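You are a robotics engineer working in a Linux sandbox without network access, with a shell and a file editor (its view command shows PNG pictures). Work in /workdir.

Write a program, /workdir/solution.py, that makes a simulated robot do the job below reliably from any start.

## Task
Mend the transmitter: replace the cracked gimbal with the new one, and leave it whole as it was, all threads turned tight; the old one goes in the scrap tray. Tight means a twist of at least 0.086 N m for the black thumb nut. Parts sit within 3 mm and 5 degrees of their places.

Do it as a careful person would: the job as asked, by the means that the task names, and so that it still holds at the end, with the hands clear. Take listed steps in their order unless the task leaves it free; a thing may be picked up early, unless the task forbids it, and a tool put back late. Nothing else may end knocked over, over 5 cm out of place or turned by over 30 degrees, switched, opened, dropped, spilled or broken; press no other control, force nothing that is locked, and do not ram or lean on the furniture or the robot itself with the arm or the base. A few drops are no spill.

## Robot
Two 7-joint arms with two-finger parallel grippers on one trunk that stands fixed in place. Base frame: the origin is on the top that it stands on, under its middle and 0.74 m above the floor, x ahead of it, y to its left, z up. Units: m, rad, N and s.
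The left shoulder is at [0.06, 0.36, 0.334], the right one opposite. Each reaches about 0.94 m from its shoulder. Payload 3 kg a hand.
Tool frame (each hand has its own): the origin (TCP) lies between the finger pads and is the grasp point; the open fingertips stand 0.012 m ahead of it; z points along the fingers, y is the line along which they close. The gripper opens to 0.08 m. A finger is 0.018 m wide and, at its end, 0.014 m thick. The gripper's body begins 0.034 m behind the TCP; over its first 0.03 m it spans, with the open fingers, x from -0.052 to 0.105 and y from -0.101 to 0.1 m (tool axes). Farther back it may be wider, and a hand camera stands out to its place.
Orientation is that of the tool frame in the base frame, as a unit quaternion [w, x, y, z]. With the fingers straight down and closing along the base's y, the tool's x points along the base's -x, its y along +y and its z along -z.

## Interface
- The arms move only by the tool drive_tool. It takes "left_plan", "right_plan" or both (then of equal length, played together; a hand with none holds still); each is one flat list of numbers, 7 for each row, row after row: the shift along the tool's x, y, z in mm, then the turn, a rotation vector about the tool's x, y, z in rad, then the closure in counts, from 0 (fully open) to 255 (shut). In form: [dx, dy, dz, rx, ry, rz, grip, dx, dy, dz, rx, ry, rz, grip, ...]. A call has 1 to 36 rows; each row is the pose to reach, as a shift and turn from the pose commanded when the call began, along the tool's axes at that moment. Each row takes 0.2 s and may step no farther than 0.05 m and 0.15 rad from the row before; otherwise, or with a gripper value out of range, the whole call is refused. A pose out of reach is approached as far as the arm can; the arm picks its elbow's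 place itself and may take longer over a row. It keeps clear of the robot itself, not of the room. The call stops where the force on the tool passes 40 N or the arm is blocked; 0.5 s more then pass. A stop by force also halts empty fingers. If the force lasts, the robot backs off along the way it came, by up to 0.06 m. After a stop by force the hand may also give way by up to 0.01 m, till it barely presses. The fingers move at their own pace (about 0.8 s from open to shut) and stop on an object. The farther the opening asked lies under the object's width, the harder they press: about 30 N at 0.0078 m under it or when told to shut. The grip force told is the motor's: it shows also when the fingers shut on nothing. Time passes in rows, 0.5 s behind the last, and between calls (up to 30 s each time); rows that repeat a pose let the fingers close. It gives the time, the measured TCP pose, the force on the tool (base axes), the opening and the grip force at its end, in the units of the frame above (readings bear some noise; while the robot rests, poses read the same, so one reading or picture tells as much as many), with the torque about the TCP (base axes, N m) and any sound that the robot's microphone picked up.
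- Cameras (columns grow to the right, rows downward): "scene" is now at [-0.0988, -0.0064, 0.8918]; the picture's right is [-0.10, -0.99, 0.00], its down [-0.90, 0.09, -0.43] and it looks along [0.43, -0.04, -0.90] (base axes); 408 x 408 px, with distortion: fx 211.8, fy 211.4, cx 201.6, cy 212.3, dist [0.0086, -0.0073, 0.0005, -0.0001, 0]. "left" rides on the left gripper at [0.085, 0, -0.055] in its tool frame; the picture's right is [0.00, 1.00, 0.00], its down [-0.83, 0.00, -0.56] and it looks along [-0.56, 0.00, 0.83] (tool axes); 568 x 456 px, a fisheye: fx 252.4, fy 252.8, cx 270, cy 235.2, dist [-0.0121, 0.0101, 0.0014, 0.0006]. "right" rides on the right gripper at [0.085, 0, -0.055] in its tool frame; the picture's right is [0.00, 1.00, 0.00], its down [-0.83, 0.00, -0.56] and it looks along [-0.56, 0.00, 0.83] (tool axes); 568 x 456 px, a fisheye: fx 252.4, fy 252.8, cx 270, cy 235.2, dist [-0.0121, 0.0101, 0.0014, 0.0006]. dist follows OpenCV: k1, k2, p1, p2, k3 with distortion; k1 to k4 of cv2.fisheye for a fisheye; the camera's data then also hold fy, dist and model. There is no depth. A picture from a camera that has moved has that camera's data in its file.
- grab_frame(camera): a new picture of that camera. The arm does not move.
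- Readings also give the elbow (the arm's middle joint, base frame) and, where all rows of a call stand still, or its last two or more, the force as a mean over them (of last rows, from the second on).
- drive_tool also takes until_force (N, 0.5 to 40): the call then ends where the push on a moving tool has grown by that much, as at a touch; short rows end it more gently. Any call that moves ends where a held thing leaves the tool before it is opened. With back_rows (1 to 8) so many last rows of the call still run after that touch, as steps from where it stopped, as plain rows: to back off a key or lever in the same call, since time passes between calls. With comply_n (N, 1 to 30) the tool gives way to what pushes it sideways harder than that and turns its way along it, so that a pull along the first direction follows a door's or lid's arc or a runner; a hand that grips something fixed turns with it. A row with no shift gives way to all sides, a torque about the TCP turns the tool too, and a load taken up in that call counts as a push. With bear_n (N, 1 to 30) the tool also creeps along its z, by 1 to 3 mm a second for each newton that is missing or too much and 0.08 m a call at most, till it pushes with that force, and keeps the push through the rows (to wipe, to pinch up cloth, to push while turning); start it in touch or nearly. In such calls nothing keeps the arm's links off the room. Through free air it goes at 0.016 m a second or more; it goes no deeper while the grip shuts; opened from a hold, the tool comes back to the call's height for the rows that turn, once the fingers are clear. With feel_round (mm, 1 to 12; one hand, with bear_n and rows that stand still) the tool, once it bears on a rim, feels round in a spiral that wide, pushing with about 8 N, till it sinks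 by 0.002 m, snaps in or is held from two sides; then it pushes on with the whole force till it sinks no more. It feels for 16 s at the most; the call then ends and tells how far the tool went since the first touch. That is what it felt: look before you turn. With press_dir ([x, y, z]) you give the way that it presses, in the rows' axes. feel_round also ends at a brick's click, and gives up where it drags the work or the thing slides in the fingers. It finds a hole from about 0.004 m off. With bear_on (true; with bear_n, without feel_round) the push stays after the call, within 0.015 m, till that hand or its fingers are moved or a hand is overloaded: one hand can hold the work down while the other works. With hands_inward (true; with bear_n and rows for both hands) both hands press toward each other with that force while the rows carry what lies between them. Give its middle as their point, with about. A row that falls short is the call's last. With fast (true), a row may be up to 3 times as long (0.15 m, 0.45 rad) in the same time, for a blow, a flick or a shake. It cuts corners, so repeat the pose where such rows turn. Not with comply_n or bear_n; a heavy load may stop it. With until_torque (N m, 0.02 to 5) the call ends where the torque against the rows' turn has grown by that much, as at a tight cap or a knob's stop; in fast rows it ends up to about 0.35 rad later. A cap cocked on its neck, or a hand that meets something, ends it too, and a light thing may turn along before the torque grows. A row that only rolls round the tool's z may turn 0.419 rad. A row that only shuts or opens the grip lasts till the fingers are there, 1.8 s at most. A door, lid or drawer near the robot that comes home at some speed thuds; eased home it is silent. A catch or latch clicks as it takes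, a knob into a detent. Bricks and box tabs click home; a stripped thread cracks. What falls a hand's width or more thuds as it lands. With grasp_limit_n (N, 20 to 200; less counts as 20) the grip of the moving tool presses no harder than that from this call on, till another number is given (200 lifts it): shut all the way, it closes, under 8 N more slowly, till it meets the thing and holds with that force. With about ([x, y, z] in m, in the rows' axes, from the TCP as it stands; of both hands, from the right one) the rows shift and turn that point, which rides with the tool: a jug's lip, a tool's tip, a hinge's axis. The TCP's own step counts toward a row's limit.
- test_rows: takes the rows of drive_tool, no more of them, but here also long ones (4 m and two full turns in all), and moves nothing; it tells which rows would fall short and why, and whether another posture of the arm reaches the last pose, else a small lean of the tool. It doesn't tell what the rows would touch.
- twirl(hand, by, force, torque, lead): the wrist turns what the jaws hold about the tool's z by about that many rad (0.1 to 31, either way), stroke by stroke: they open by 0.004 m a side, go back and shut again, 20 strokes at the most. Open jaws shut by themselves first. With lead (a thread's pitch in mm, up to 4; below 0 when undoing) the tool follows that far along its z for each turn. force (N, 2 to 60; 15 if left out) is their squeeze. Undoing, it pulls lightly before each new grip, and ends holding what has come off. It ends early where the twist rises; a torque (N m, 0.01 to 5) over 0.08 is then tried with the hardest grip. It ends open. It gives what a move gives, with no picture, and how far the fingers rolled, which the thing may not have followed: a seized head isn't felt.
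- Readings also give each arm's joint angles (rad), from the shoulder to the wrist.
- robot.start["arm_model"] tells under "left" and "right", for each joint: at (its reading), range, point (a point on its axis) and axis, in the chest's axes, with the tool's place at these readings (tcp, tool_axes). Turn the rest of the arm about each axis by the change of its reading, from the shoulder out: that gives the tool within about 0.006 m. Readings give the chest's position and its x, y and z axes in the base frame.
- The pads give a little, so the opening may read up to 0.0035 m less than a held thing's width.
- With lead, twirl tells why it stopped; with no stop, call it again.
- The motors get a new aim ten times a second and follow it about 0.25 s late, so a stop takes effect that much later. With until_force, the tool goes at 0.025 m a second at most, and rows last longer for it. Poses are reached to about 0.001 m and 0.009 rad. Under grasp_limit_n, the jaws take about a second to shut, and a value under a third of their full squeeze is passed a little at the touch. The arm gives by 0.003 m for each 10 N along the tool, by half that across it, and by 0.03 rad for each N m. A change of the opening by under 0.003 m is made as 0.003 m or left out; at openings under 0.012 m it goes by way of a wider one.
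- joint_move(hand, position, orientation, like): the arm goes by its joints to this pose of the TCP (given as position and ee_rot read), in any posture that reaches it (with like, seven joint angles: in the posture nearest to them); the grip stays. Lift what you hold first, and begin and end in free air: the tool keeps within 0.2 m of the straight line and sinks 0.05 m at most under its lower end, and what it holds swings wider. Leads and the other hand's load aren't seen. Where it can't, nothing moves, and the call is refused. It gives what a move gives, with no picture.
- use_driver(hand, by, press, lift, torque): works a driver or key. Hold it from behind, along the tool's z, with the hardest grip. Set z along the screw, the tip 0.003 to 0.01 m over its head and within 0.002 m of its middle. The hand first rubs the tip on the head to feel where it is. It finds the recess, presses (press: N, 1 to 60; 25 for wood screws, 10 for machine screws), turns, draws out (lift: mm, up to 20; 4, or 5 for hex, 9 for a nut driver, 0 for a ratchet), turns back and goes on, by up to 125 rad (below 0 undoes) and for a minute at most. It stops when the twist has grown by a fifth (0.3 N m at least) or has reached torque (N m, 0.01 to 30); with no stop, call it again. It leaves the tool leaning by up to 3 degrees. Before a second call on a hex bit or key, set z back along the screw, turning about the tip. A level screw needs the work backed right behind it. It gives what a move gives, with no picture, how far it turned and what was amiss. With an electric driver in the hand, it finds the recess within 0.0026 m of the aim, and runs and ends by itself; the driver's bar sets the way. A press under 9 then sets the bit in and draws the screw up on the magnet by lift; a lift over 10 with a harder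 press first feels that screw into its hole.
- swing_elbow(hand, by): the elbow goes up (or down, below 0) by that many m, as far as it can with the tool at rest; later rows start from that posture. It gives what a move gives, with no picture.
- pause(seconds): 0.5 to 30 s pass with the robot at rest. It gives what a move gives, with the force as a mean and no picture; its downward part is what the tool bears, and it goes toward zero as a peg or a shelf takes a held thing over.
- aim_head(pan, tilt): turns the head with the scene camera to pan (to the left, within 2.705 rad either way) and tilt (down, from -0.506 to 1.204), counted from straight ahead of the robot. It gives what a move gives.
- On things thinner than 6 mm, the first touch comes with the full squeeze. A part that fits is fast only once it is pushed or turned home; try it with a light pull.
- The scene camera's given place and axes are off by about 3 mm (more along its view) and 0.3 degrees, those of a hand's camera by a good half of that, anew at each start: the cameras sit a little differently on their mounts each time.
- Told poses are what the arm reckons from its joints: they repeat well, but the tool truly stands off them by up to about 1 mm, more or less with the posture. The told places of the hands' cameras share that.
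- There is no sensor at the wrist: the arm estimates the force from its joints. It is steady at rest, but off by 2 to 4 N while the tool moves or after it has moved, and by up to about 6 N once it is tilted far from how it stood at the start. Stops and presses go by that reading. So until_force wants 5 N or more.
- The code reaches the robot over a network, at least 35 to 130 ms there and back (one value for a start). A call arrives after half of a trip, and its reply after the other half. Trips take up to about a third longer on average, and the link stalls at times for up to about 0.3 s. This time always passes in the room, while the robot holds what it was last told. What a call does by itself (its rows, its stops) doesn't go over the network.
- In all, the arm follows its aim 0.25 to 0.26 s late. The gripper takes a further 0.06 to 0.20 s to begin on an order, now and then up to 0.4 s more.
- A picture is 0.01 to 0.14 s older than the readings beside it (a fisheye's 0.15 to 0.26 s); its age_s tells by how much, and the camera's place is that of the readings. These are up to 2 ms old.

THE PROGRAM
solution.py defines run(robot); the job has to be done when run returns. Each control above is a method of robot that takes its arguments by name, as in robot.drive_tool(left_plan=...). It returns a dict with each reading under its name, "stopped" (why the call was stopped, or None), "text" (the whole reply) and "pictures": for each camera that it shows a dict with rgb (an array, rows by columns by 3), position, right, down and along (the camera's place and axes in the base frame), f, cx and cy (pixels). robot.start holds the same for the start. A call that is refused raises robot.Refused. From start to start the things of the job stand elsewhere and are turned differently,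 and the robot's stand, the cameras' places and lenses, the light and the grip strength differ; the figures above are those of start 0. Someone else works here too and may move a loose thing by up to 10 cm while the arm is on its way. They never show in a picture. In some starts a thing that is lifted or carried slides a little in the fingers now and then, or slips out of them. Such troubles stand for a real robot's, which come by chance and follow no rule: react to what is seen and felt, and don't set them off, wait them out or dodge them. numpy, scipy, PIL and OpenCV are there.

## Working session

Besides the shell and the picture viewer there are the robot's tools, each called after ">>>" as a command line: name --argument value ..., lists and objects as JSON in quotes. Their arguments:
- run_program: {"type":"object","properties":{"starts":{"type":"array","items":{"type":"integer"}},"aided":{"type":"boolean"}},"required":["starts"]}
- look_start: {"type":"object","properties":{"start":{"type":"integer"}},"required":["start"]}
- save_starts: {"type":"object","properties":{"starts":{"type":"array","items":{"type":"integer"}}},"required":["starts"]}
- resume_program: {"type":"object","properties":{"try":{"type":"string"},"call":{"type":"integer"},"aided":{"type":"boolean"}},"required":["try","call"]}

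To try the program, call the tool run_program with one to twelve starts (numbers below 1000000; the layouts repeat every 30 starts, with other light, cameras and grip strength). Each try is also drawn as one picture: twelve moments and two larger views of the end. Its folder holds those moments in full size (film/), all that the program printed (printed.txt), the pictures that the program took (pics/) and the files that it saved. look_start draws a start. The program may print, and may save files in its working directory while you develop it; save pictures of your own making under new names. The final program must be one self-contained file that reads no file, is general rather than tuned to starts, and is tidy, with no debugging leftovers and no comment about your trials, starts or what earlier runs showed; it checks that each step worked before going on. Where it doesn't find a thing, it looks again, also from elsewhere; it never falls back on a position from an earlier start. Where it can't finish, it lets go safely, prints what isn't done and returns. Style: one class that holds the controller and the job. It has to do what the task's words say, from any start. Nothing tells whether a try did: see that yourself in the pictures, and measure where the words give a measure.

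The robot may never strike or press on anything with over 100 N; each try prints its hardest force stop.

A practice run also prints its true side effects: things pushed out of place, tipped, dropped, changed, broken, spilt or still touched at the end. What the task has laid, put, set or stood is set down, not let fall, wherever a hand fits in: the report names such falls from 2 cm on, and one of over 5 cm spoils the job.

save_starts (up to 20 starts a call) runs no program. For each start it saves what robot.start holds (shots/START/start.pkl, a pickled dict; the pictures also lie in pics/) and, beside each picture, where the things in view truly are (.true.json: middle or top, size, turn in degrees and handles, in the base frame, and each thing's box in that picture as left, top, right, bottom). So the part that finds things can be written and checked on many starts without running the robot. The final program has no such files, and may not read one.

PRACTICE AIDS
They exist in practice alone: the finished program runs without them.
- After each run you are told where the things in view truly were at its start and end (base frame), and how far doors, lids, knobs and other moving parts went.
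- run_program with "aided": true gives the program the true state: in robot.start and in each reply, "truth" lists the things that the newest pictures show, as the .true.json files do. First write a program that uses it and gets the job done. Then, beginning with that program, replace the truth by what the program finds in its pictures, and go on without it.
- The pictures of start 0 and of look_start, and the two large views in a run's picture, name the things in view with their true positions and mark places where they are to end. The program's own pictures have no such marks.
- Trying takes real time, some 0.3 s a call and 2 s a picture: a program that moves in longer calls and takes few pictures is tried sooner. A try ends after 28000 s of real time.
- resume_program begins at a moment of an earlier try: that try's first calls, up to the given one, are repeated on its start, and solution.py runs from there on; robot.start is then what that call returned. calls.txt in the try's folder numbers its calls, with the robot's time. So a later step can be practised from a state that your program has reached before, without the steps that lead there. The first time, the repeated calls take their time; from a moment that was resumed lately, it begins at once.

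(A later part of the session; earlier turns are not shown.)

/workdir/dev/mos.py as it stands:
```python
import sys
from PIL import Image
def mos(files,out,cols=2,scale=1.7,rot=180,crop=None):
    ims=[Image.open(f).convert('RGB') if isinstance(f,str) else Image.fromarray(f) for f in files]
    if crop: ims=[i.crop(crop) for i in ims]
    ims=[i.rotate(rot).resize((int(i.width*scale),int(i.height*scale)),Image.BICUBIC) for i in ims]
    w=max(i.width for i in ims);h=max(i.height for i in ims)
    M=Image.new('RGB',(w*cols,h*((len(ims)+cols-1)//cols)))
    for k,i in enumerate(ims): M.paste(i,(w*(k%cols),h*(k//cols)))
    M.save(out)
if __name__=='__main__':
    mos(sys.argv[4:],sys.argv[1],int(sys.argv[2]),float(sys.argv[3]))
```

View /workdir/pics/a.png

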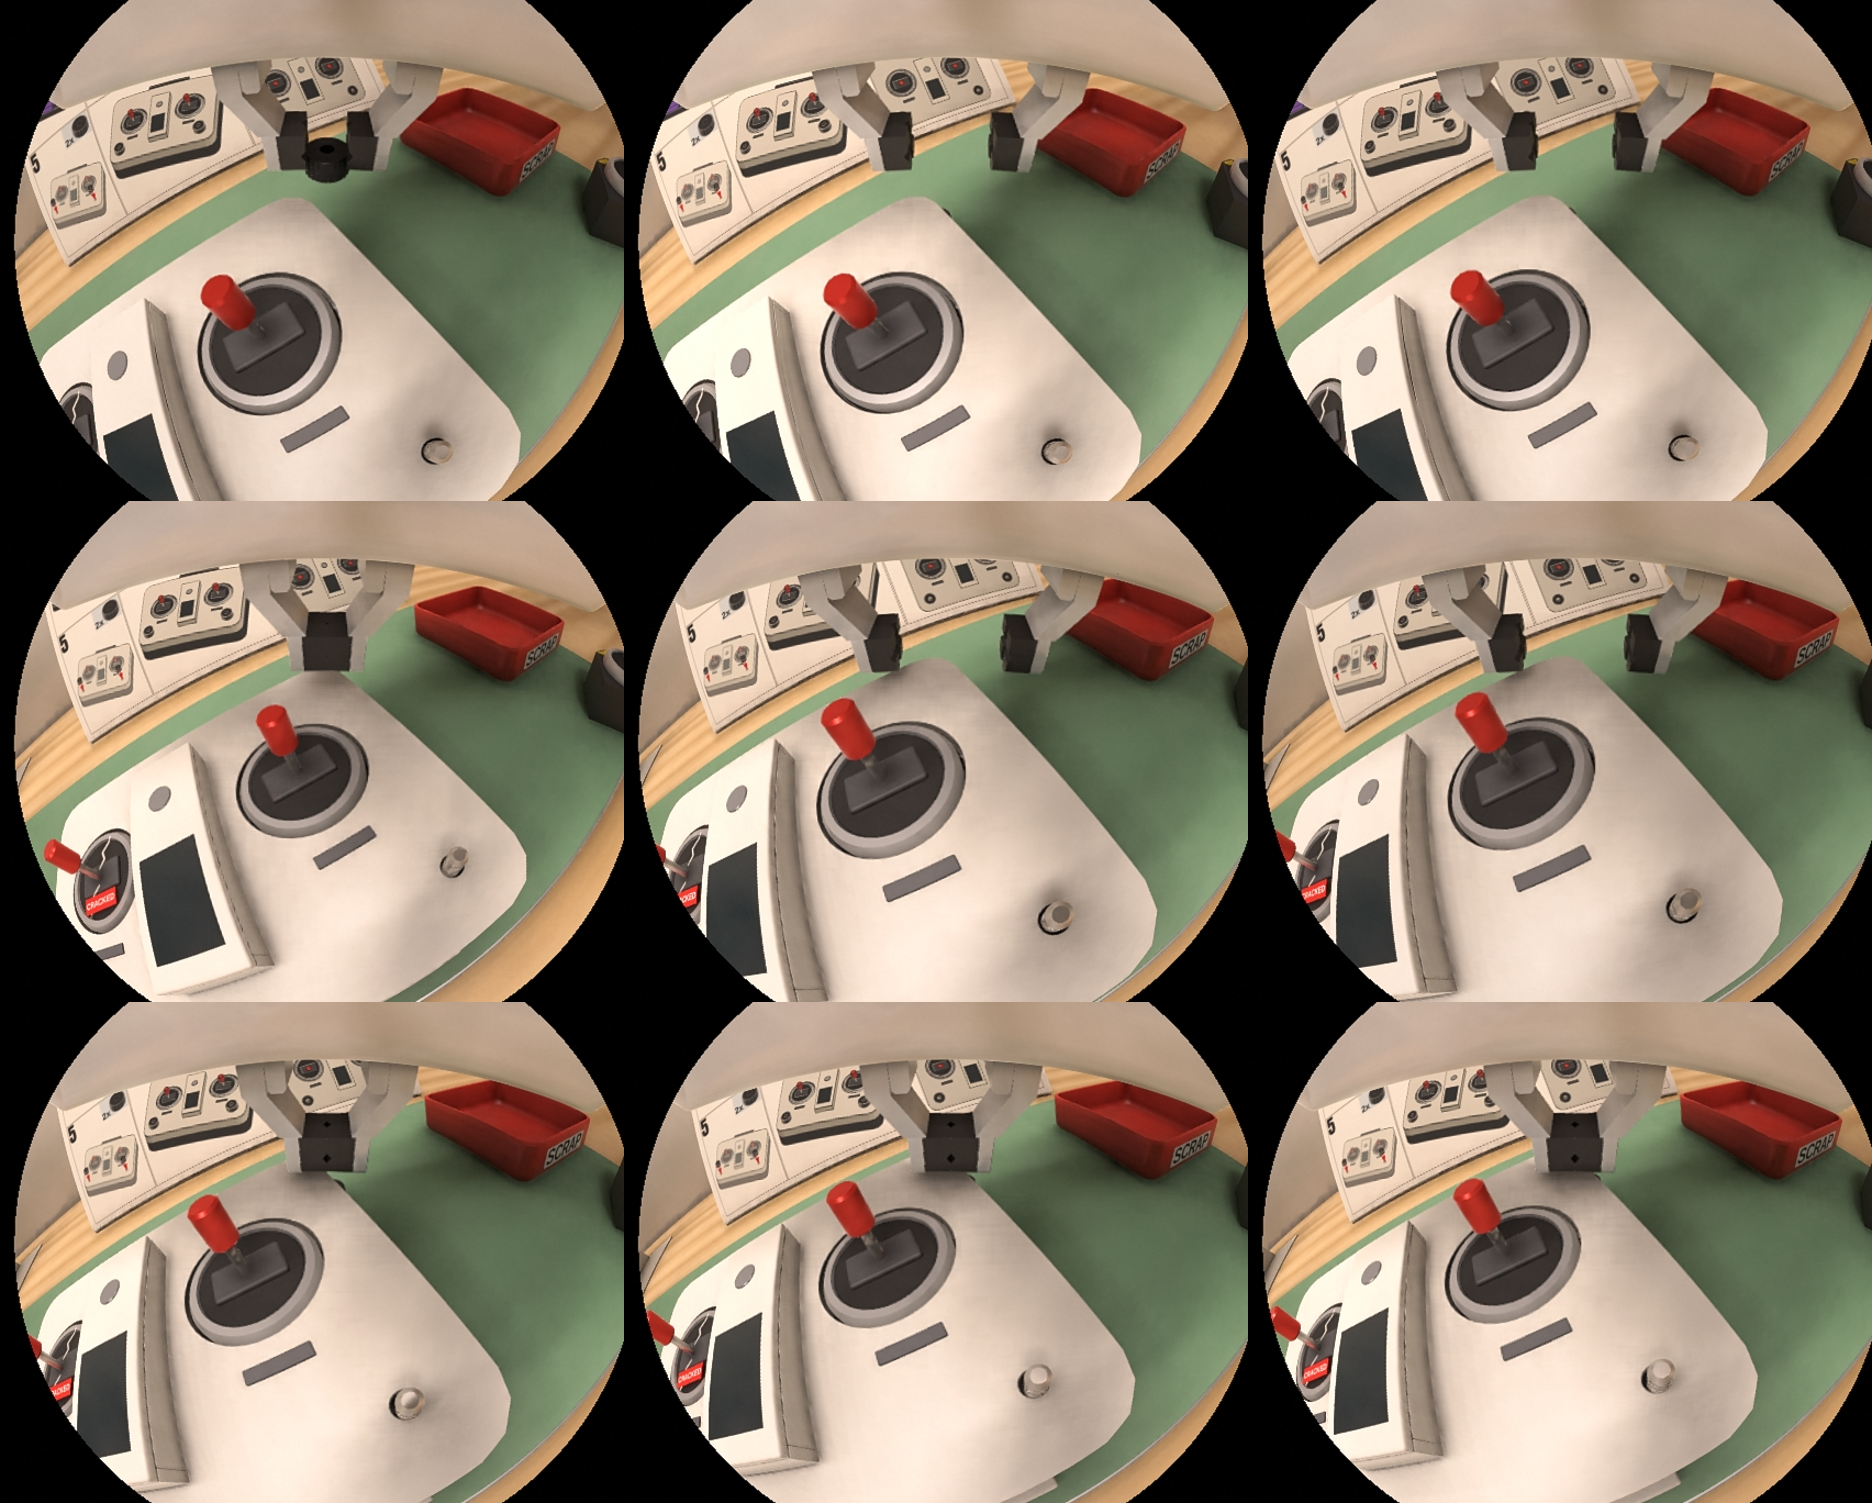

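```bash
cd /workdir; cat > dev/base.py <<'E'
import numpy as np, pickle
from scipy.spatial.transform import Rotation as Rot
DOWN=np.diag([-1.,1,-1])
SH={'left':np.array([0.06,0.36]),'right':np.array([0.06,-0.36])}
def Rz(a): return Rot.from_euler('z',a).as_matrix()
def Ry(a): return Rot.from_euler('y',a).as_matrix()
def tool(yaw=0,pitch=0): return Rz(np.radians(yaw))@Ry(np.radians(pitch))@DOWN
def yaw_of(R): return np.arctan2(-R[0,1],R[1,1])
def wrap(a): return (a+np.pi)%(2*np.pi)-np.pi
class B:
    def __init__(s,robot):
        s.r=robot; s.last=robot.start; s.n=0
        s.grip={h:(255 if s.last[h+'_grip_force']>5 else float(np.clip(255*(1-s.last[h+'_finger_gap']/0.08),0,255))) for h in SH}
        s.cmd={h:s.pose(h) for h in SH}
    def pose(s,h):
        q=s.last[h+'_ee_rot']
        return np.array(s.last[h+'_position'],float), Rot.from_quat([q[1],q[2],q[3],q[0]]).as_matrix()
    def call(s,name,h=None,**k):
        o=getattr(s.r,name)(**k)
        if 'left_position' in o: s.last=o
        h=h or k.get('hand')
        if h and 'left_position' in o:
            p,R=s.pose(h)
            print(name[:5],h[0],o['t'],'p',np.round(p*1000,1),'yaw %.1f'%np.degrees(yaw_of(R)),'z',np.round(np.degrees(R[:2,2]),1),'F',o[h+'_contact_force'],'Tz',o[h+'_ft_torque'][2],'gap',o[h+'_finger_gap'],o[h+'_grip_force'],'q',np.round(o[h+'_joint angles'],2)[[2,3,4,6]])
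            if name!='drive_tool' and name!='pause': s.cmd[h]=s.pose(h)
        ex=[l for l in o['text'].split('\n') if not l.startswith(('left_','right_','chest','t:','head')) and 'joints allow' not in l]
        if ex: print('    ',ex)
        return o
    def path(s,h,poses,**k):
        p0,R0=s.cmd[h]; rows=[]
        for p,R,g in poses: rows+=[*(R0.T@(p-p0)*1000),*Rot.from_matrix(R0.T@R).as_rotvec(),g]
        o=s.call('drive_tool',h,**{h+'_plan':[float(x) for x in rows]},**k)
        s.grip[h]=poses[-1][2]
        if 'out of reach' in o['text']: raise RuntimeError('reach')
        s.cmd[h]=s.pose(h) if (o['stopped'] or 'bear_n' in k) else poses[-1][:2]
        return o
    def move(s,h,p,R=None,grip=None,v=0.045,w=0.14,hold=0,**k):
        p0,R0=s.cmd[h]; p=np.array(p,float)
        if R is None: R=R0
        if grip is not None: s.grip[h]=grip
        az=lambda p: np.arctan2(*(p[:2]-SH[h])[::-1])
        sg=1 if h=='right' else -1
        y0=yaw_of(R0); dy=wrap(yaw_of(R)-y0)
        q7=s.last[h+'_joint angles'][6]
        dy=min((dy-2*np.pi,dy,dy+2*np.pi),key=lambda d:abs(q7+sg*(az(p)-az(p0)-d)+0.785))
        rv=Rot.from_matrix((Rz(dy)@R0).T@R).as_rotvec()
        if abs(dy)>0.8 and not k: k['fast']=True; w=0.35
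        n=max(1,int(np.ceil(max(np.linalg.norm(p-p0)/v,(abs(dy)+np.linalg.norm(rv))/w))))
        P=[(p0+(p-p0)*i/n,Rz(dy*i/n)@R0@Rot.from_rotvec(rv*i/n).as_matrix(),s.grip[h]) for i in range(1,n+1)]
        P+=P[-1:]*hold
        for i in range(0,len(P),36):
            o=s.path(h,P[i:i+36],**k)
            if o['stopped']:
                if 'until_force' not in k: raise RuntimeError('stopped')
                break
        return o
    def setgap(s,h,gap,**k):
        s.grip[h]=float(np.clip(255*(1-gap/0.08),0,255))
        return s.call('drive_tool',h,**{h+'_plan':[0,0,0,0,0,0,s.grip[h]]},**k)
    def pic(s,h,name=None):
        o=s.r.grab_frame(camera=h); c=o['pictures'][h]
        c=dict(c); c['truth']=o.get('truth'); c['hand']=h; c['read']={k:v for k,v in s.last.items() if k not in('pictures','truth','arm_model')}
        s.n+=1
        pickle.dump(c,open("p%02d.pkl"%s.n,'wb')); print('  pic',s.n,name or '')
        return c
def tr(c,*names):
    for t in c['truth'] or []:
        if any(n in t['name'] for n in names): print('  TRUE',t['name'],t.get('centre'),t.get('yaw'),t.get('tilt'),t.get('foot_top_z'))
E
cat dev/base.py - > solution.py <<'E'
def run(robot):
    b=B(robot); h='right'; b.grip[h]=255
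    p,R=b.pose(h)
    b.move(h,p+[0,0,0.03],v=0.015)
    b.move(h,[0.36,-0.055,0.11],tool())
    b.move(h,[0.36,-0.055,0.032],tool())
    b.move(h,[0.36,-0.055,0.018],tool(),v=0.002,until_force=5); tr(b.pic(h),'black')
    b.setgap(h,0.026)
    b.move(h,[0.36,-0.055,0.11],tool()); tr(b.pic(h),'black')
    N=np.array([0.225,0.145,0.0665])
    b.move(h,N+[0,0,0.04],tool(-30)); b.pic(h)
    b.move(h,N+[0,0,0.015],tool(-30))
    for i in range(3):
        e=N+[0,0,0.015]-b.pose(h)[0]
        b.move(h,b.cmd[h][0]+e)
    b.move(h,b.cmd[h][0]-[0,0,0.015],v=0.008)
    op=b.grip[h]
    for i in range(8):
        A=5.2; n=13
        rows=[[0,0,0,0,0,0,255]]+[[0,0,0,0,0,-A*k/n,255] for k in range(1,n+1)]+[[0,0,0,0,0,-A,op]]+[[0,0,0,0,0,-A*k/n,op] for k in range(n-1,-1,-1)]+[[0,0,-0.62,0,0,0,op]]
        o=b.call('drive_tool',h,right_plan=[x for r in rows for x in r])
        if o['stopped']: return
        b.cmd[h]=(b.cmd[h][0]+[0,0,0.00062],b.cmd[h][1])
        tr(b.pic(h),'black')
    b.setgap(h,0)
    b.move(h,b.cmd[h][0]+[0,0,0.003],v=0.0015,hold=2); tr(b.pic(h),'black')
    b.move(h,b.cmd[h][0]+[0,0,0.035],v=0.012)
    b.move(h,[0.41,-0.055,0.11],tool())
    b.move(h,[0.41,-0.055,0.032],tool())
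    b.move(h,[0.41,-0.055,0.018],tool(),v=0.002,until_force=5)
    b.setgap(h,0.04)
    b.move(h,[0.41,-0.055,0.11],tool()); tr(b.pic(h),'black')
    b.move('left',[0.33,0.70,0.38],tool(45))
    S=np.array([0.262,0.079,0.0665])
    b.move(h,S+[0,0,0.045],tool()); tr(b.pic(h),'shell')
    b.move(h,S,tool(),v=0.015)
    b.setgap(h,0); tr(b.pic(h),'shell')
    b.move(h,S+[0,0,0.015],tool(),v=0.004); tr(b.pic(h),'shell')
    b.move(h,S+[0,0,0.06],tool(),v=0.015); tr(b.pic(h),'shell','clamp')
    P=np.array([0.30,0.28,0.0665])
    b.move(h,P+[0,0,0.06],v=0.03)
    b.move(h,P+[0,0,-0.016],v=0.02)
    b.move(h,P+[0,0,-0.03],v=0.002,until_force=5); tr(b.pic(h),'shell')
    b.setgap(h,0.04)
    b.move(h,P+[0,0,0.05],tool()); tr(b.pic(h),'shell')
    b.move(h,[0.278,0.08,0.11],tool()); tr(b.pic(h),'shell','gimbal')
    b.move(h,[0.33,0.08,0.11],tool(0,20)); b.pic(h)
    b.move(h,[0.278,0.10,0.11],tool(90)); b.pic(h)
E
```

```text
(no output)
```

>>> resume_program --try "005_start2" --call 21 --aided true

```text
start 2: the program ran to its end; ended at 325 s after 64 calls; force stops 0; side effects: none; picture: runs/007_start2/film.png
truly, at the start (base frame, m): new gimbal middle [0.219, -0.17, 0.042], turned 117.0 degrees; right gimbal middle [0.278, 0.034, 0.048], turned -90.0 degrees; gimbal clamp middle [0.278, 0.08, 0.053], turned -90.0 degrees; white face shell middle [0.27, 0.08, 0.05], turned -90.0 degrees; black thumb nut middle [0.226, 0.146, 0.058], turned -90.0 degrees; black thumb nut middle [0.226, 0.014, 0.058], turned -90.0 degrees; cracked gimbal middle [0.278, 0.126, 0.048], turned -90.0 degrees; scrap tray top [0.336, -0.16, 0.014], turned 90.0 degrees; transmitter leaflet middle [0.586, 0.018, 0.133], turned -95.0 degrees; green repair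 board middle [0.315, 0.08, 0.01], turned -90.0 degrees; transmitter lower shell middle [0.284, 0.08, 0.036], turned -90.0 degrees; orange fuse middle [0.397, 0.495, 0.02], turned -90.0 degrees; blue pack lid middle [0.327, 0.485, 0.017], turned -90.0 degrees; scrap tray middle [0.336, -0.16, 0.024], turned -90.0 degrees
truly, at the end (base frame, m): right gimbal middle [0.277, 0.033, 0.048], turned -90.0 degrees; gimbal clamp middle [0.277, 0.079, 0.053], turned -90.0 degrees; white face shell middle [0.307, 0.28, 0.026], turned -90.0 degrees; black thumb nut middle [0.41, -0.055, 0.016], turned 114.0 degrees; black thumb nut middle [0.36, -0.055, 0.016], turned 67.0 degrees; cracked gimbal middle [0.277, 0.125, 0.048], turned -90.0 degrees; scrap tray top [0.336, -0.16, 0.014], turned 90.0 degrees; transmitter lower shell middle [0.283, 0.079, 0.036], turned -90.0 degrees; green repair board middle [0.315, 0.08, 0.01], turned -90.0 degrees; scrap tray middle [0.336, -0.16, 0.024], turned -90.0 degrees; transmitter leaflet middle [0.586, 0.018, 0.133], turned -95.0 degrees; cell holder middle [0.26, 0.67, 0.055], turned -90.0 degrees; lithium cell middle [0.331, 0.837, 0.039], turned 90.0 degrees; battery pack leaflet middle [0.554, 0.67, 0.133], turned -90.0 degrees; lithium cell middle [0.283, 0.837, 0.039], turned 90.0 degrees; lithium cell middle [0.379, 0.837, 0.039], turned 90.0 degrees
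rive r 311.1 p [261.9  78.4  82.2] yaw 0.3 z [-0.2  0.2] F [-0.9, 0.8, 0.0] Tz 0.19 gap 0.0296 40.5 q [ 0.25  2.45 -0.18  1.26]
  pic 16 
  TRUE white face shell [0.27, 0.079, 0.065] -90.0 0 [0.049, 0.08]
  TRUE transmitter lower shell [0.283, 0.079, 0.036] -90.0 0 [0.01, 0.061]
drive r 312.4 p [261.6  78.1 127.2] yaw 0.3 z [-0.2  0.2] F [-1.2, 0.8, -0.5] Tz 0.16 gap 0.0296 40.8 q [ 0.3   2.46 -0.1   1.21]
  pic 17 
  TRUE white face shell [0.269, 0.078, 0.11] -90.0 0 [0.094, 0.126]
  TRUE transmitter lower shell [0.283, 0.079, 0.036] -90.0 0 [0.01, 0.061]
drive r 314.4 p [298.6 279.7 128.1] yaw 0.3 z [-0.2  0.1] F [-1.2, 1.2, -1.0] Tz 0.12 gap 0.0296 41.3 q [ 0.28  1.66 -0.23  1.34]
drive r 315.7 p [298.9 280.1  52. ] yaw 0.3 z [-0.2  0.2] F [-1.1, -0.2, -1.0] Tz 0.04 gap 0.0296 41.1 q [ 0.24  1.64 -0.26  1.36]
drive r 317.6 p [299.2 279.9  43. ] yaw 0.3 z [-0.2  0.2] F [-1.1, 0.4, 0.2] Tz 0.15 gap 0.0296 41.2 q [ 0.24  1.63 -0.26  1.36]
     ["stopped in row 6 (right hand): the force on the tool changed by as much as was asked; the commanded pose now lies on the row's line, as far along as the tool got"]
  pic 18 
  TRUE white face shell [0.307, 0.28, 0.026] -90.0 0 [0.01, 0.041]
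  TRUE transmitter lower shell [0.283, 0.079, 0.036] -90.0 0 [0.01, 0.061]
drive r 318.6 p [299.2 279.8  43. ] yaw 0.3 z [-0.2  0.2] F [-1.1, 1.1, 0.5] Tz 0.12 gap 0.0396 0.0 q [ 0.24  1.63 -0.26  1.36]
drive r 319.6 p [298.8 279.6 116.3] yaw -0.2 z [ 0.5 -0.1] F [-1.0, 0.3, -0.4] Tz 0.16 gap 0.0396 0.1 q [ 0.26  1.66 -0.23  1.36]
  pic 19 
  TRUE white face shell [0.307, 0.28, 0.026] -90.0 0 [0.01, 0.041]
  TRUE transmitter lower shell [0.283, 0.079, 0.036] -90.0 0 [0.01, 0.061]
drive r 321.2 p [277.   79.2 109.5] yaw -0.2 z [0.5 0.2] F [0.3, 0.4, -0.3] Tz 0.09 gap 0.0396 0.0 q [ 0.29  2.44 -0.17  1.24]
  pic 20 
  TRUE new gimbal [0.219, -0.17, 0.042] 117.0 0 [0.01, 0.073]
  TRUE right gimbal [0.277, 0.033, 0.048] -90.0 0 [0.016, 0.079]
  TRUE gimbal clamp [0.277, 0.079, 0.053] -90.0 0 [0.046, 0.06]
  TRUE white face shell [0.307, 0.28, 0.026] -90.0 0 [0.01, 0.041]
  TRUE cracked gimbal [0.277, 0.125, 0.048] -90.0 0 [0.016, 0.079]
  TRUE transmitter lower shell [0.283, 0.079, 0.036] -90.0 0 [0.01, 0.061]
drive r 322.6 p [328.4  79.4 110.7] yaw -0.2 z [-19.6   0. ] F [-1.6, 0.6, -0.8] Tz 0.14 gap 0.0396 0.0 q [0.39 2.2  0.19 0.8 ]
  pic 21 
drive r 324.5 p [276.7  99.6 109.8] yaw 90.2 z [ 0.4 -0.1] F [-0.3, 0.1, 0.1] Tz 0.09 gap 0.0396 0.1 q [ 0.54  2.36 -0.35 -0.19]
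  pic 22
```

```bash
cd /workdir; R=$(ls -d runs/* | tail -1); echo $R; cat $R/printed.txt | head -150; tail -3 $R/calls.txt; python dev/mos.py pics/a.png 3 1.1 $(ls $R/pics/*right.png | tail -9)
```

```text
runs/007_start2
drive r 223.9 p [224.7  13.1 109.8] yaw -60.2 z [-0.2 -1.2] F [-1.1, -0.3, -0.1] Tz 0.1 gap 0.0152 41.2 q [ 1.37  2.61 -1.   -3.38]
drive r 227.7 p [360.9 -55.1 109.6] yaw 0.5 z [-0.1 -0. ] F [-0.1, 0.2, -0.5] Tz 0.07 gap 0.0152 41.0 q [ 0.57  2.63 -0.18  0.91]
drive r 228.6 p [359.5 -55.2  31.3] yaw 0.5 z [-0.1 -0. ] F [-2.0, 1.0, 0.6] Tz 0.19 gap 0.0152 41.6 q [ 0.31  2.57 -0.54  1.18]
drive r 230.0 p [360.1 -55.   28. ] yaw -0.0 z [-0.1  0. ] F [-0.9, 0.0, 0.7] Tz 0.11 gap 0.0152 41.6 q [ 0.3   2.57 -0.55  1.2 ]
     ["stopped in row 4 (right hand): the force on the tool changed by as much as was asked; the commanded pose now lies on the row's line, as far along as the tool got"]
  pic 1 
  TRUE black thumb nut [0.225, 0.145, 0.058] -90.0 0 [0.052, 0.064]
  TRUE black thumb nut [0.36, -0.055, 0.016] 67.0 0 [0.01, 0.022]
drive r 231.0 p [360.1 -55.1  27.9] yaw -0.0 z [-0.1  0. ] F [-0.5, 0.2, -0.1] Tz 0.11 gap 0.026 0.0 q [ 0.3   2.57 -0.55  1.2 ]
drive r 232.0 p [359.2 -55.4 109.8] yaw -0.0 z [0.  0.1] F [-0.1, 0.3, 0.1] Tz 0.11 gap 0.026 0.0 q [ 0.59  2.64 -0.18  0.93]
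  pic 2 
  TRUE black thumb nut [0.225, 0.145, 0.058] -90.0 0 [0.052, 0.064]
  TRUE black thumb nut [0.36, -0.055, 0.016] 67.0 0 [0.01, 0.022]
drive r 233.8 p [224.6 145.1 106.2] yaw -30.3 z [ 0.1 -0.1] F [-0.2, -0.3, 0.4] Tz 0.2 gap 0.026 0.0 q [ 0.46  2.28 -0.32  2.01]
  pic 3 
drive r 234.7 p [224.9 145.4  81.6] yaw -29.9 z [0.  0.1] F [-0.9, 1.0, 0.6] Tz 0.09 gap 0.026 0.0 q [ 0.34  2.27 -0.3   1.99]
drive r 235.4 p [224.9 145.   81.4] yaw -29.9 z [0.  0.1] F [-0.7, 0.8, 0.2] Tz 0.08 gap 0.026 0.0 q [ 0.34  2.28 -0.3   1.99]
drive r 236.2 p [224.9 145.   81.3] yaw -29.9 z [0.  0.1] F [-0.7, 0.2, 0.4] Tz 0.15 gap 0.026 0.1 q [ 0.31  2.28 -0.27  1.97]
drive r 236.9 p [224.9 145.   81.4] yaw -29.9 z [0.  0.1] F [-1.0, 1.1, 0.3] Tz 0.11 gap 0.026 0.0 q [ 0.28  2.28 -0.24  1.95]
drive r 237.9 p [225.2 145.1  66.5] yaw -29.9 z [0.  0.1] F [0.5, 1.2, 0.0] Tz 0.26 gap 0.026 0.0 q [ 0.2   2.27 -0.2   1.92]
drive r 244.9 p [225.4 144.9  66.8] yaw -30.3 z [-0.3  0.1] F [-0.6, -0.9, -0.2] Tz 0.11 gap 0.0264 0.1 q [ 0.15  2.27 -0.14  1.88]
  pic 4 
  TRUE black thumb nut [0.225, 0.145, 0.059] -159.0 0 [0.053, 0.065]
drive r 251.7 p [225.4 144.6  67.9] yaw -30.3 z [0. 0.] F [-1.3, 0.6, 0.8] Tz 0.16 gap 0.0264 0.2 q [ 0.13  2.28 -0.13  1.87]
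  pic 5 
  TRUE black thumb nut [0.225, 0.145, 0.059] 139.0 0 [0.053, 0.065]
drive r 258.5 p [225.1 144.4  68.2] yaw -30.1 z [-0.1  0.1] F [-0.3, 0.3, 0.5] Tz 0.11 gap 0.0264 0.1 q [ 0.15  2.28 -0.13  1.87]
  pic 6 
  TRUE black thumb nut [0.225, 0.145, 0.06] 55.0 0 [0.054, 0.066]
drive r 265.3 p [225.  144.7  69.1] yaw -29.9 z [0. 0.] F [-2.2, 0.2, 0.0] Tz 0.17 gap 0.0264 0.1 q [ 0.15  2.28 -0.14  1.88]
  pic 7 
  TRUE black thumb nut [0.225, 0.145, 0.061] -10.0 0 [0.055, 0.067]
drive r 272.2 p [225.  145.3  70. ] yaw -30.1 z [-0.2 -0.3] F [-1.1, 0.2, -0.6] Tz 0.07 gap 0.0264 0.0 q [ 0.15  2.27 -0.14  1.88]
  pic 8 
  TRUE black thumb nut [0.225, 0.145, 0.061] -75.0 0 [0.055, 0.067]
drive r 279.0 p [225.4 144.4  70.1] yaw -30.0 z [-0.1  0. ] F [-1.5, 0.4, 0.3] Tz 0.09 gap 0.0264 0.1 q [ 0.15  2.28 -0.14  1.87]
  pic 9 
  TRUE black thumb nut [0.225, 0.145, 0.062] -139.0 0 [0.056, 0.068]
drive r 285.9 p [225.3 144.5  70.3] yaw -30.1 z [-0.2  0.1] F [-0.3, 0.6, 1.1] Tz 0.07 gap 0.0264 0.0 q [ 0.18  2.28 -0.16  1.89]
  pic 10 
  TRUE black thumb nut [0.225, 0.145, 0.063] 152.0 0 [0.057, 0.069]
drive r 292.9 p [225.  144.5  71.6] yaw -29.9 z [-0.1  0.1] F [-1.4, 0.0, -0.4] Tz 0.2 gap 0.0264 0.1 q [ 0.17  2.28 -0.15  1.88]
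  pic 11 
  TRUE black thumb nut [0.225, 0.145, 0.063] 90.0 0 [0.057, 0.069]
drive r 294.1 p [225.2 144.4  71.4] yaw -29.8 z [-0.1  0.1] F [-0.6, -0.3, -0.2] Tz 0.2 gap 0.0154 40.7 q [ 0.17  2.28 -0.15  1.88]
drive r 295.7 p [225.2 144.4  73.9] yaw -29.8 z [-0.1  0.1] F [-1.5, 0.8, -0.7] Tz 0.09 gap 0.0154 41.0 q [ 0.17  2.28 -0.15  1.88]
  pic 12 
  TRUE black thumb nut [0.225, 0.145, 0.065] 85.0 0 [0.059, 0.072]
drive r 296.9 p [224.9 144.3 109.7] yaw -29.8 z [-0.1  0.1] F [-0.1, 1.1, -0.8] Tz 0.16 gap 0.0154 40.7 q [ 0.19  2.29 -0.12  1.86]
drive r 298.9 p [410.2 -55.4 109.8] yaw -0.1 z [-0.1 -0.2] F [-1.5, 0.5, 0.5] Tz 0.07 gap 0.0154 40.9 q [ 0.14  2.52 -0.06  0.76]
drive r 299.9 p [409.9 -54.4  32.3] yaw -0.2 z [-0.  -0.2] F [-0.1, -0.2, 0.1] Tz 0.15 gap 0.0154 40.9 q [ 0.08  2.48 -0.14  0.83]
drive r 301.7 p [409.9 -54.9  24.5] yaw -0.2 z [-0.  -0.2] F [-1.1, 1.5, 0.6] Tz 0.12 gap 0.0154 41.0 q [ 0.08  2.47 -0.15  0.83]
     ["stopped in row 6 (right hand): the force on the tool changed by as much as was asked; the commanded pose now lies on the row's line, as far along as the tool got"]
drive r 302.8 p [409.9 -54.9  24.4] yaw -0.2 z [-0.  -0.2] F [-1.4, 1.6, 0.5] Tz 0.12 gap 0.0404 0.1 q [ 0.08  2.47 -0.15  0.83]
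drive r 303.8 p [410.  -55.4 109.8] yaw 0.3 z [-0.1  0.3] F [0.8, -0.1, 0.2] Tz 0.08 gap 0.0404 0.1 q [ 0.16  2.52 -0.06  0.75]
  pic 13 
  TRUE black thumb nut [0.41, -0.055, 0.016] 114.0 0 [0.01, 0.022]
  TRUE black thumb nut [0.36, -0.055, 0.016] 67.0 0 [0.01, 0.022]
drive l 305.8 p [329.5 700.5 379.8] yaw 45.0 z [-0.1 -0. ] F [-0.1, -0.1, 0.7] Tz 0.01 gap 0.08 0.1 q [-0.17  2.34 -0.07 -0.06]
drive r 307.3 p [261.   78.5 112.4] yaw 0.2 z [-0.1  0.1] F [-0.1, -0.4, -0.3] Tz 0.26 gap 0.0404 0.0 q [ 0.28  2.46 -0.13  1.23]
  pic 14 
  TRUE white face shell [0.269, 0.079, 0.05] -90.0 0 [0.034, 0.065]
  TRUE transmitter lower shell [0.283, 0.079, 0.036] -90.0 0 [0.01, 0.061]
drive r 308.5 p [261.2  78.   66.7] yaw 0.3 z [-0.2  0.1] F [-0.4, 1.7, 0.9] Tz 0.25 gap 0.0404 0.0 q [ 0.23  2.44 -0.21  1.28]
drive r 309.7 p [261.3  78.   66.8] yaw 0.3 z [-0.2  0.2] F [-0.8, 1.7, 1.4] Tz 0.26 gap 0.0296 41.2 q [ 0.23  2.44 -0.21  1.28]
  pic 15 
  TRUE white face shell [0.269, 0.078, 0.05] -90.0 0 [0.034, 0.065]
  TRUE transmitter lower shell [0.283, 0.079, 0.036] -90.0 0 [0.01, 0.061]
drive r 311.1 p [261.9  78.4  82.2] yaw 0.3 z [-0.2  0.2] F [-0.9, 0.8, 0.0] Tz 0.19 gap 0.0296 40.5 q [ 0.25  2.45 -0.18  1.26]
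  pic 16 
  TRUE white face shell [0.27, 0.079, 0.065] -90.0 0 [0.049, 0.08]
  TRUE transmitter lower shell [0.283, 0.079, 0.036] -90.0 0 [0.01, 0.061]
drive r 312.4 p [261.6  78.1 127.2] yaw 0.3 z [-0.2  0.2] F [-1.2, 0.8, -0.5] Tz 0.16 gap 0.0296 40.8 q [ 0.3   2.46 -0.1   1.21]
  pic 17 
  TRUE white face shell [0.269, 0.078, 0.11] -90.0 0 [0.094, 0.126]
  TRUE transmitter lower shell [0.283, 0.079, 0.036] -90.0 0 [0.01, 0.061]
drive r 314.4 p [298.6 279.7 128.1] yaw 0.3 z [-0.2  0.1] F [-1.2, 1.2, -1.0] Tz 0.12 gap 0.0296 41.3 q [ 0.28  1.66 -0.23  1.34]
drive r 315.7 p [298.9 280.1  52. ] yaw 0.3 z [-0.2  0.2] F [-1.1, -0.2, -1.0] Tz 0.04 gap 0.0296 41.1 q [ 0.24  1.64 -0.26  1.36]
drive r 317.6 p [299.2 279.9  43. ] yaw 0.3 z [-0.2  0.2] F [-1.1, 0.4, 0.2] Tz 0.15 gap 0.0296 41.2 q [ 0.24  1.63 -0.26  1.36]
     ["stopped in row 6 (right hand): the force on the tool changed by as much as was asked; the commanded pose now lies on the row's line, as far along as the tool got"]
  pic 18 
  TRUE white face shell [0.307, 0.28, 0.026] -90.0 0 [0.01, 0.041]
  TRUE transmitter lower shell [0.283, 0.079, 0.036] -90.0 0 [0.01, 0.061]
drive r 318.6 p [299.2 279.8  43. ] yaw 0.3 z [-0.2  0.2] F [-1.1, 1.1, 0.5] Tz 0.12 gap 0.0396 0.0 q [ 0.24  1.63 -0.26  1.36]
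drive r 319.6 p [298.8 279.6 116.3] yaw -0.2 z [ 0.5 -0.1] F [-1.0, 0.3, -0.4] Tz 0.16 gap 0.0396 0.1 q [ 0.26  1.66 -0.23  1.36]
  pic 19 
  TRUE white face shell [0.307, 0.28, 0.026] -90.0 0 [0.01, 0.041]
  TRUE transmitter lower shell [0.283, 0.079, 0.036] -90.0 0 [0.01, 0.061]
drive r 321.2 p [277.   79.2 109.5] yaw -0.2 z [0.5 0.2] F [0.3, 0.4, -0.3] Tz 0.09 gap 0.0396 0.0 q [ 0.29  2.44 -0.17  1.24]
  pic 20 
  TRUE new gimbal [0.219, -0.17, 0.042] 117.0 0 [0.01, 0.073]
  TRUE right gimbal [0.277, 0.033, 0.048] -90.0 0 [0.016, 0.079]
  TRUE gimbal clamp [0.277, 0.079, 0.053] -90.0 0 [0.046, 0.06]
  TRUE white face shell [0.307, 0.28, 0.026] -90.0 0 [0.01, 0.041]
  TRUE cracked gimbal [0.277, 0.125, 0.048] -90.0 0 [0.016, 0.079]
  TRUE transmitter lower shell [0.283, 0.079, 0.036] -90.0 0 [0.01, 0.061]
drive r 322.6 p [328.4  79.4 110.7] yaw -0.2 z [-19.6   0. ] F [-1.6, 0.6, -0.8] Tz 0.14 gap 0.0396 0.0 q [0.39 2.2  0.19 0.8 ]
  pic 21 
drive r 324.5 p [276.7  99.6 109.8] yaw 90.2 z [ 0.4 -0.1] F [-0.3, 0.1, 0.1] Tz 0.09 gap 0.0396 0.1 q [ 0.54  2.36 -0.35 -0.19]
  pic 22 
83 322.7 s grab_frame
84 324.5 s drive_tool
85 324.5 s grab_frame
```

View /workdir/pics/a.png

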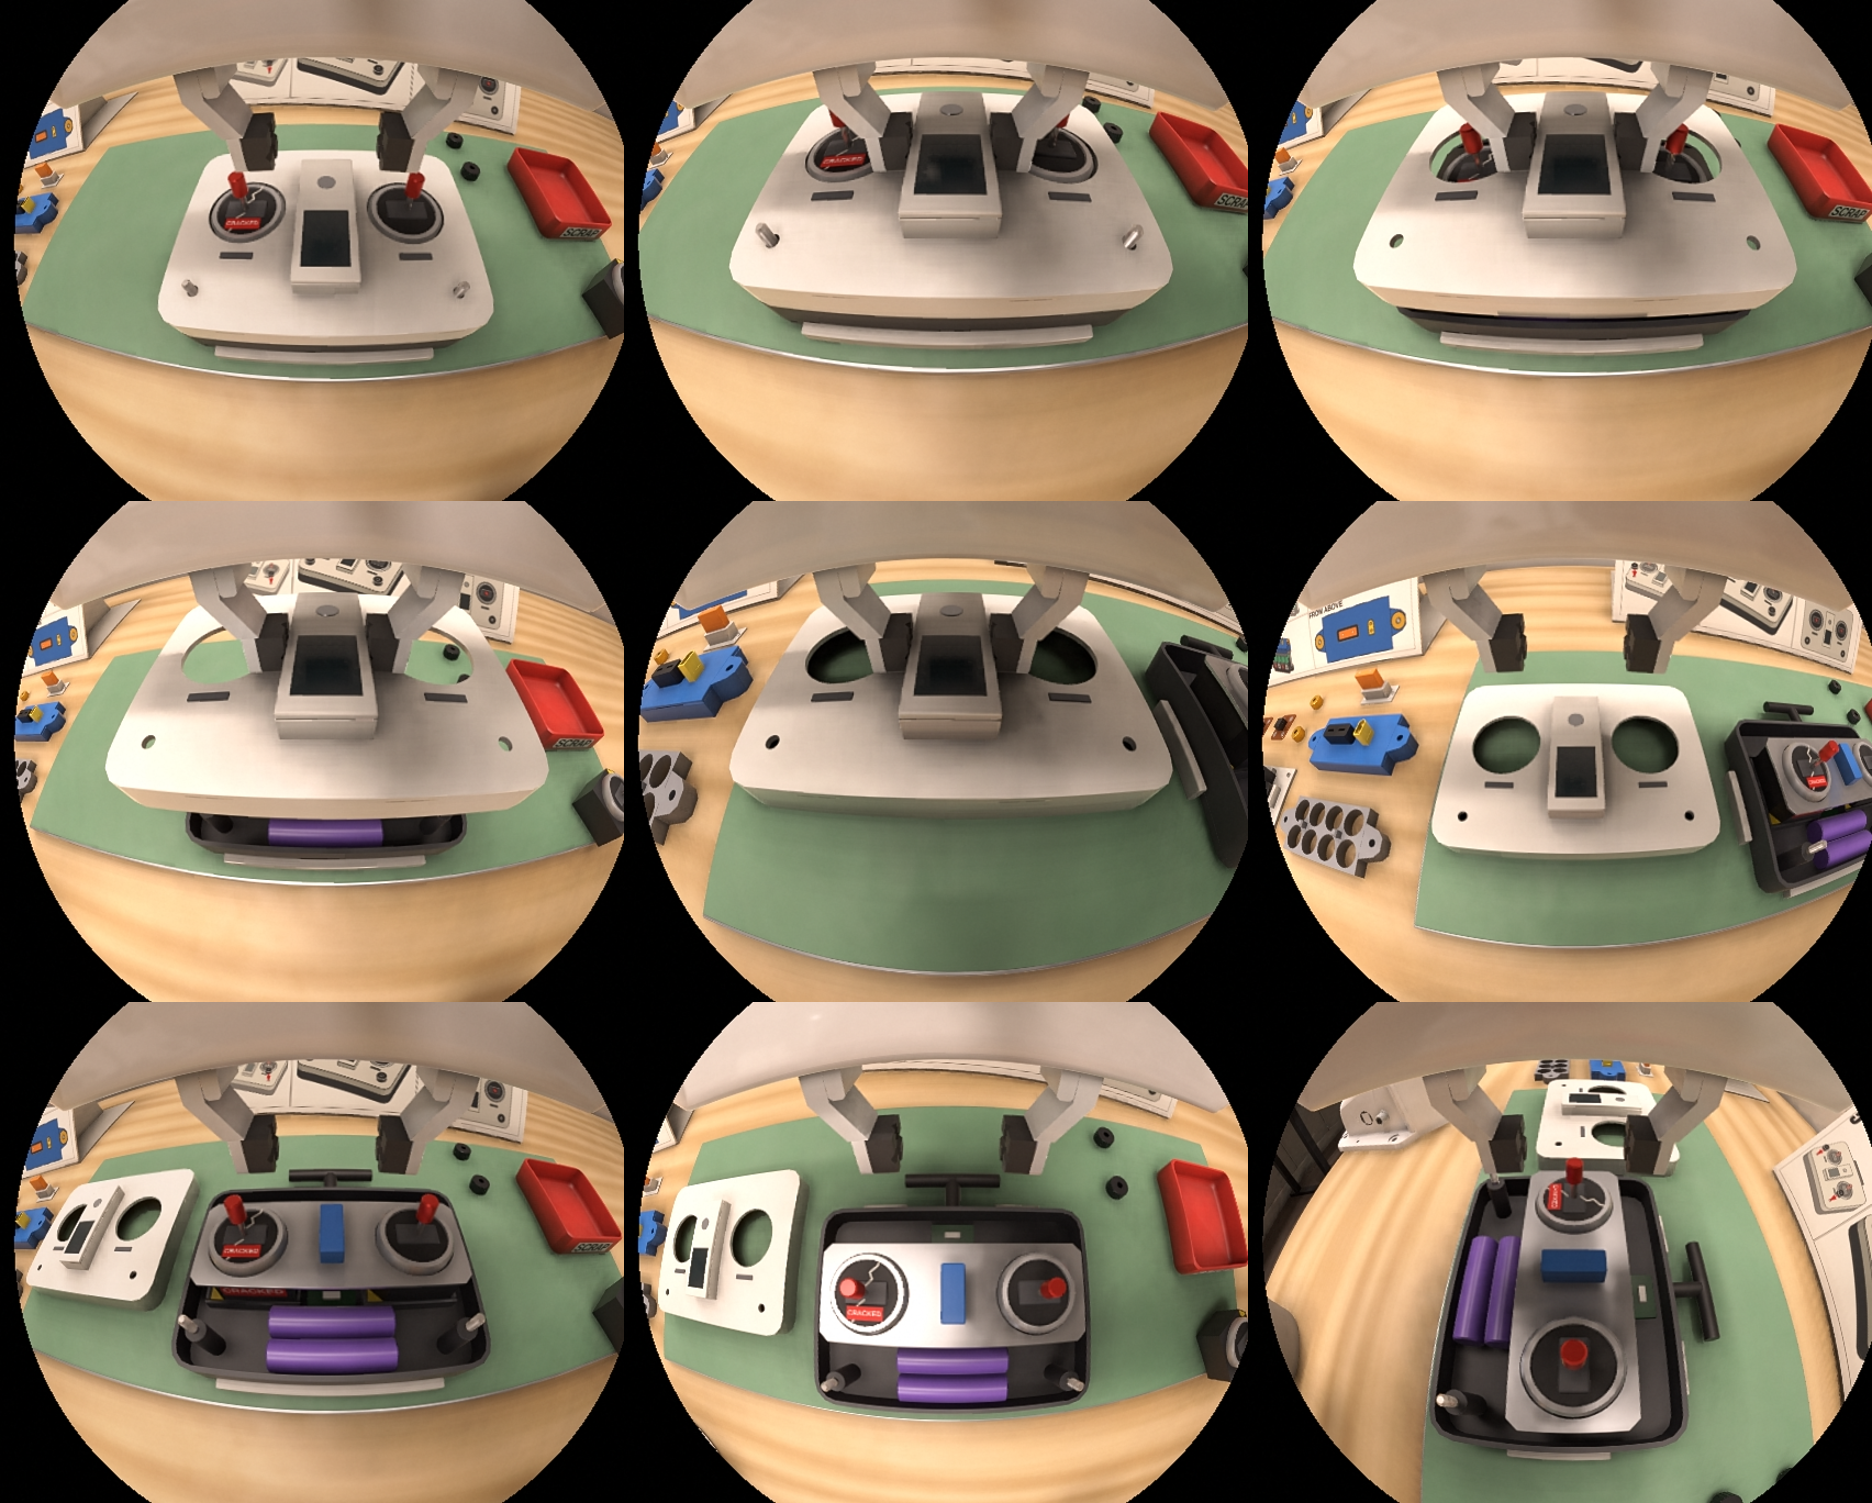

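```bash
cd /workdir; cat dev/base.py - > solution.py <<'E'
def get(c,n):
    return [t for t in c['truth'] if t['name']==n and 'centre' in t][0]
def run(robot):
    b=B(robot); h='right'; Z=np.array([0,0,1.])
    C=np.array([0.277,0.079,0.062])
    b.move(h,C+0.04*Z,tool(),grip=178); b.pic(h)
    b.move(h,C,v=0.02); b.setgap(h,0); tr(b.pic(h),'clamp')
    b.move(h,C+0.01*Z,v=0.004); b.move(h,C+0.045*Z); tr(b.pic(h),'clamp')
    P=np.array([0.405,0.20,0.026])
    b.move(h,P+0.08*Z); b.move(h,P+0.006*Z); b.move(h,P-0.006*Z,v=0.002,until_force=5); tr(b.pic(h),'clamp')
    b.setgap(h,0.03); b.move(h,P+0.06*Z,grip=60); b.pic(h); b.move(h,P+0.09*Z)
    G=np.array([0.277,0.125,0.0485])
    b.move(h,G+0.055*Z); tr(b.pic(h),'cracked')
    b.move(h,G,v=0.02); b.setgap(h,0); tr(b.pic(h),'cracked')
    b.move(h,G+0.012*Z,v=0.003,hold=2); tr(b.pic(h),'cracked','lower')
    b.move(h,G+0.075*Z); b.pic(h)
    T=np.array([0.336,-0.16,0.0465])
    b.move(h,T+0.077*Z); b.pic(h); b.move(h,T+0.006*Z); b.move(h,T-0.006*Z,v=0.002,until_force=5)
    b.setgap(h,0.058); b.move(h,T+0.07*Z); tr(b.pic(h),'cracked','tray')
    b.move(h,[0.32,0.125,0.095],tool(0,15),grip=0); b.pic(h,'pocket')
    b.move(h,[0.277,0.15,0.10],tool(90)); b.pic(h,'pocket')
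    b.move(h,[0.45,-0.42,0.30],tool(0))
    h='left'
    b.move(h,[0.42,0.45,0.33],tool(0)); b.move(h,[0.38,0.15,0.2],tool(-40))
    Nw=np.array([0.219,-0.17,0.0425])
    b.move(h,Nw+0.06*Z,tool(-153)); tr(b.pic(h),'new')
    b.move(h,Nw,v=0.02,grip=30); b.pic(h); b.setgap(h,0); tr(b.pic(h),'new')
    b.move(h,Nw+0.085*Z); b.pic(h)
    b.move(h,G+0.078*Z,tool(0)); b.pic(h)
    b.move(h,G+0.025*Z); tr(b.pic(h),'new','lower')
    b.move(h,G-0.004*Z,v=0.003,until_force=6); c=b.pic(h); tr(c,'new','lower')
    b.move(h,b.cmd[h][0],hold=8,bear_n=15); c=b.pic(h); tr(c,'new','lower')
E
```

```text
(no output)
```

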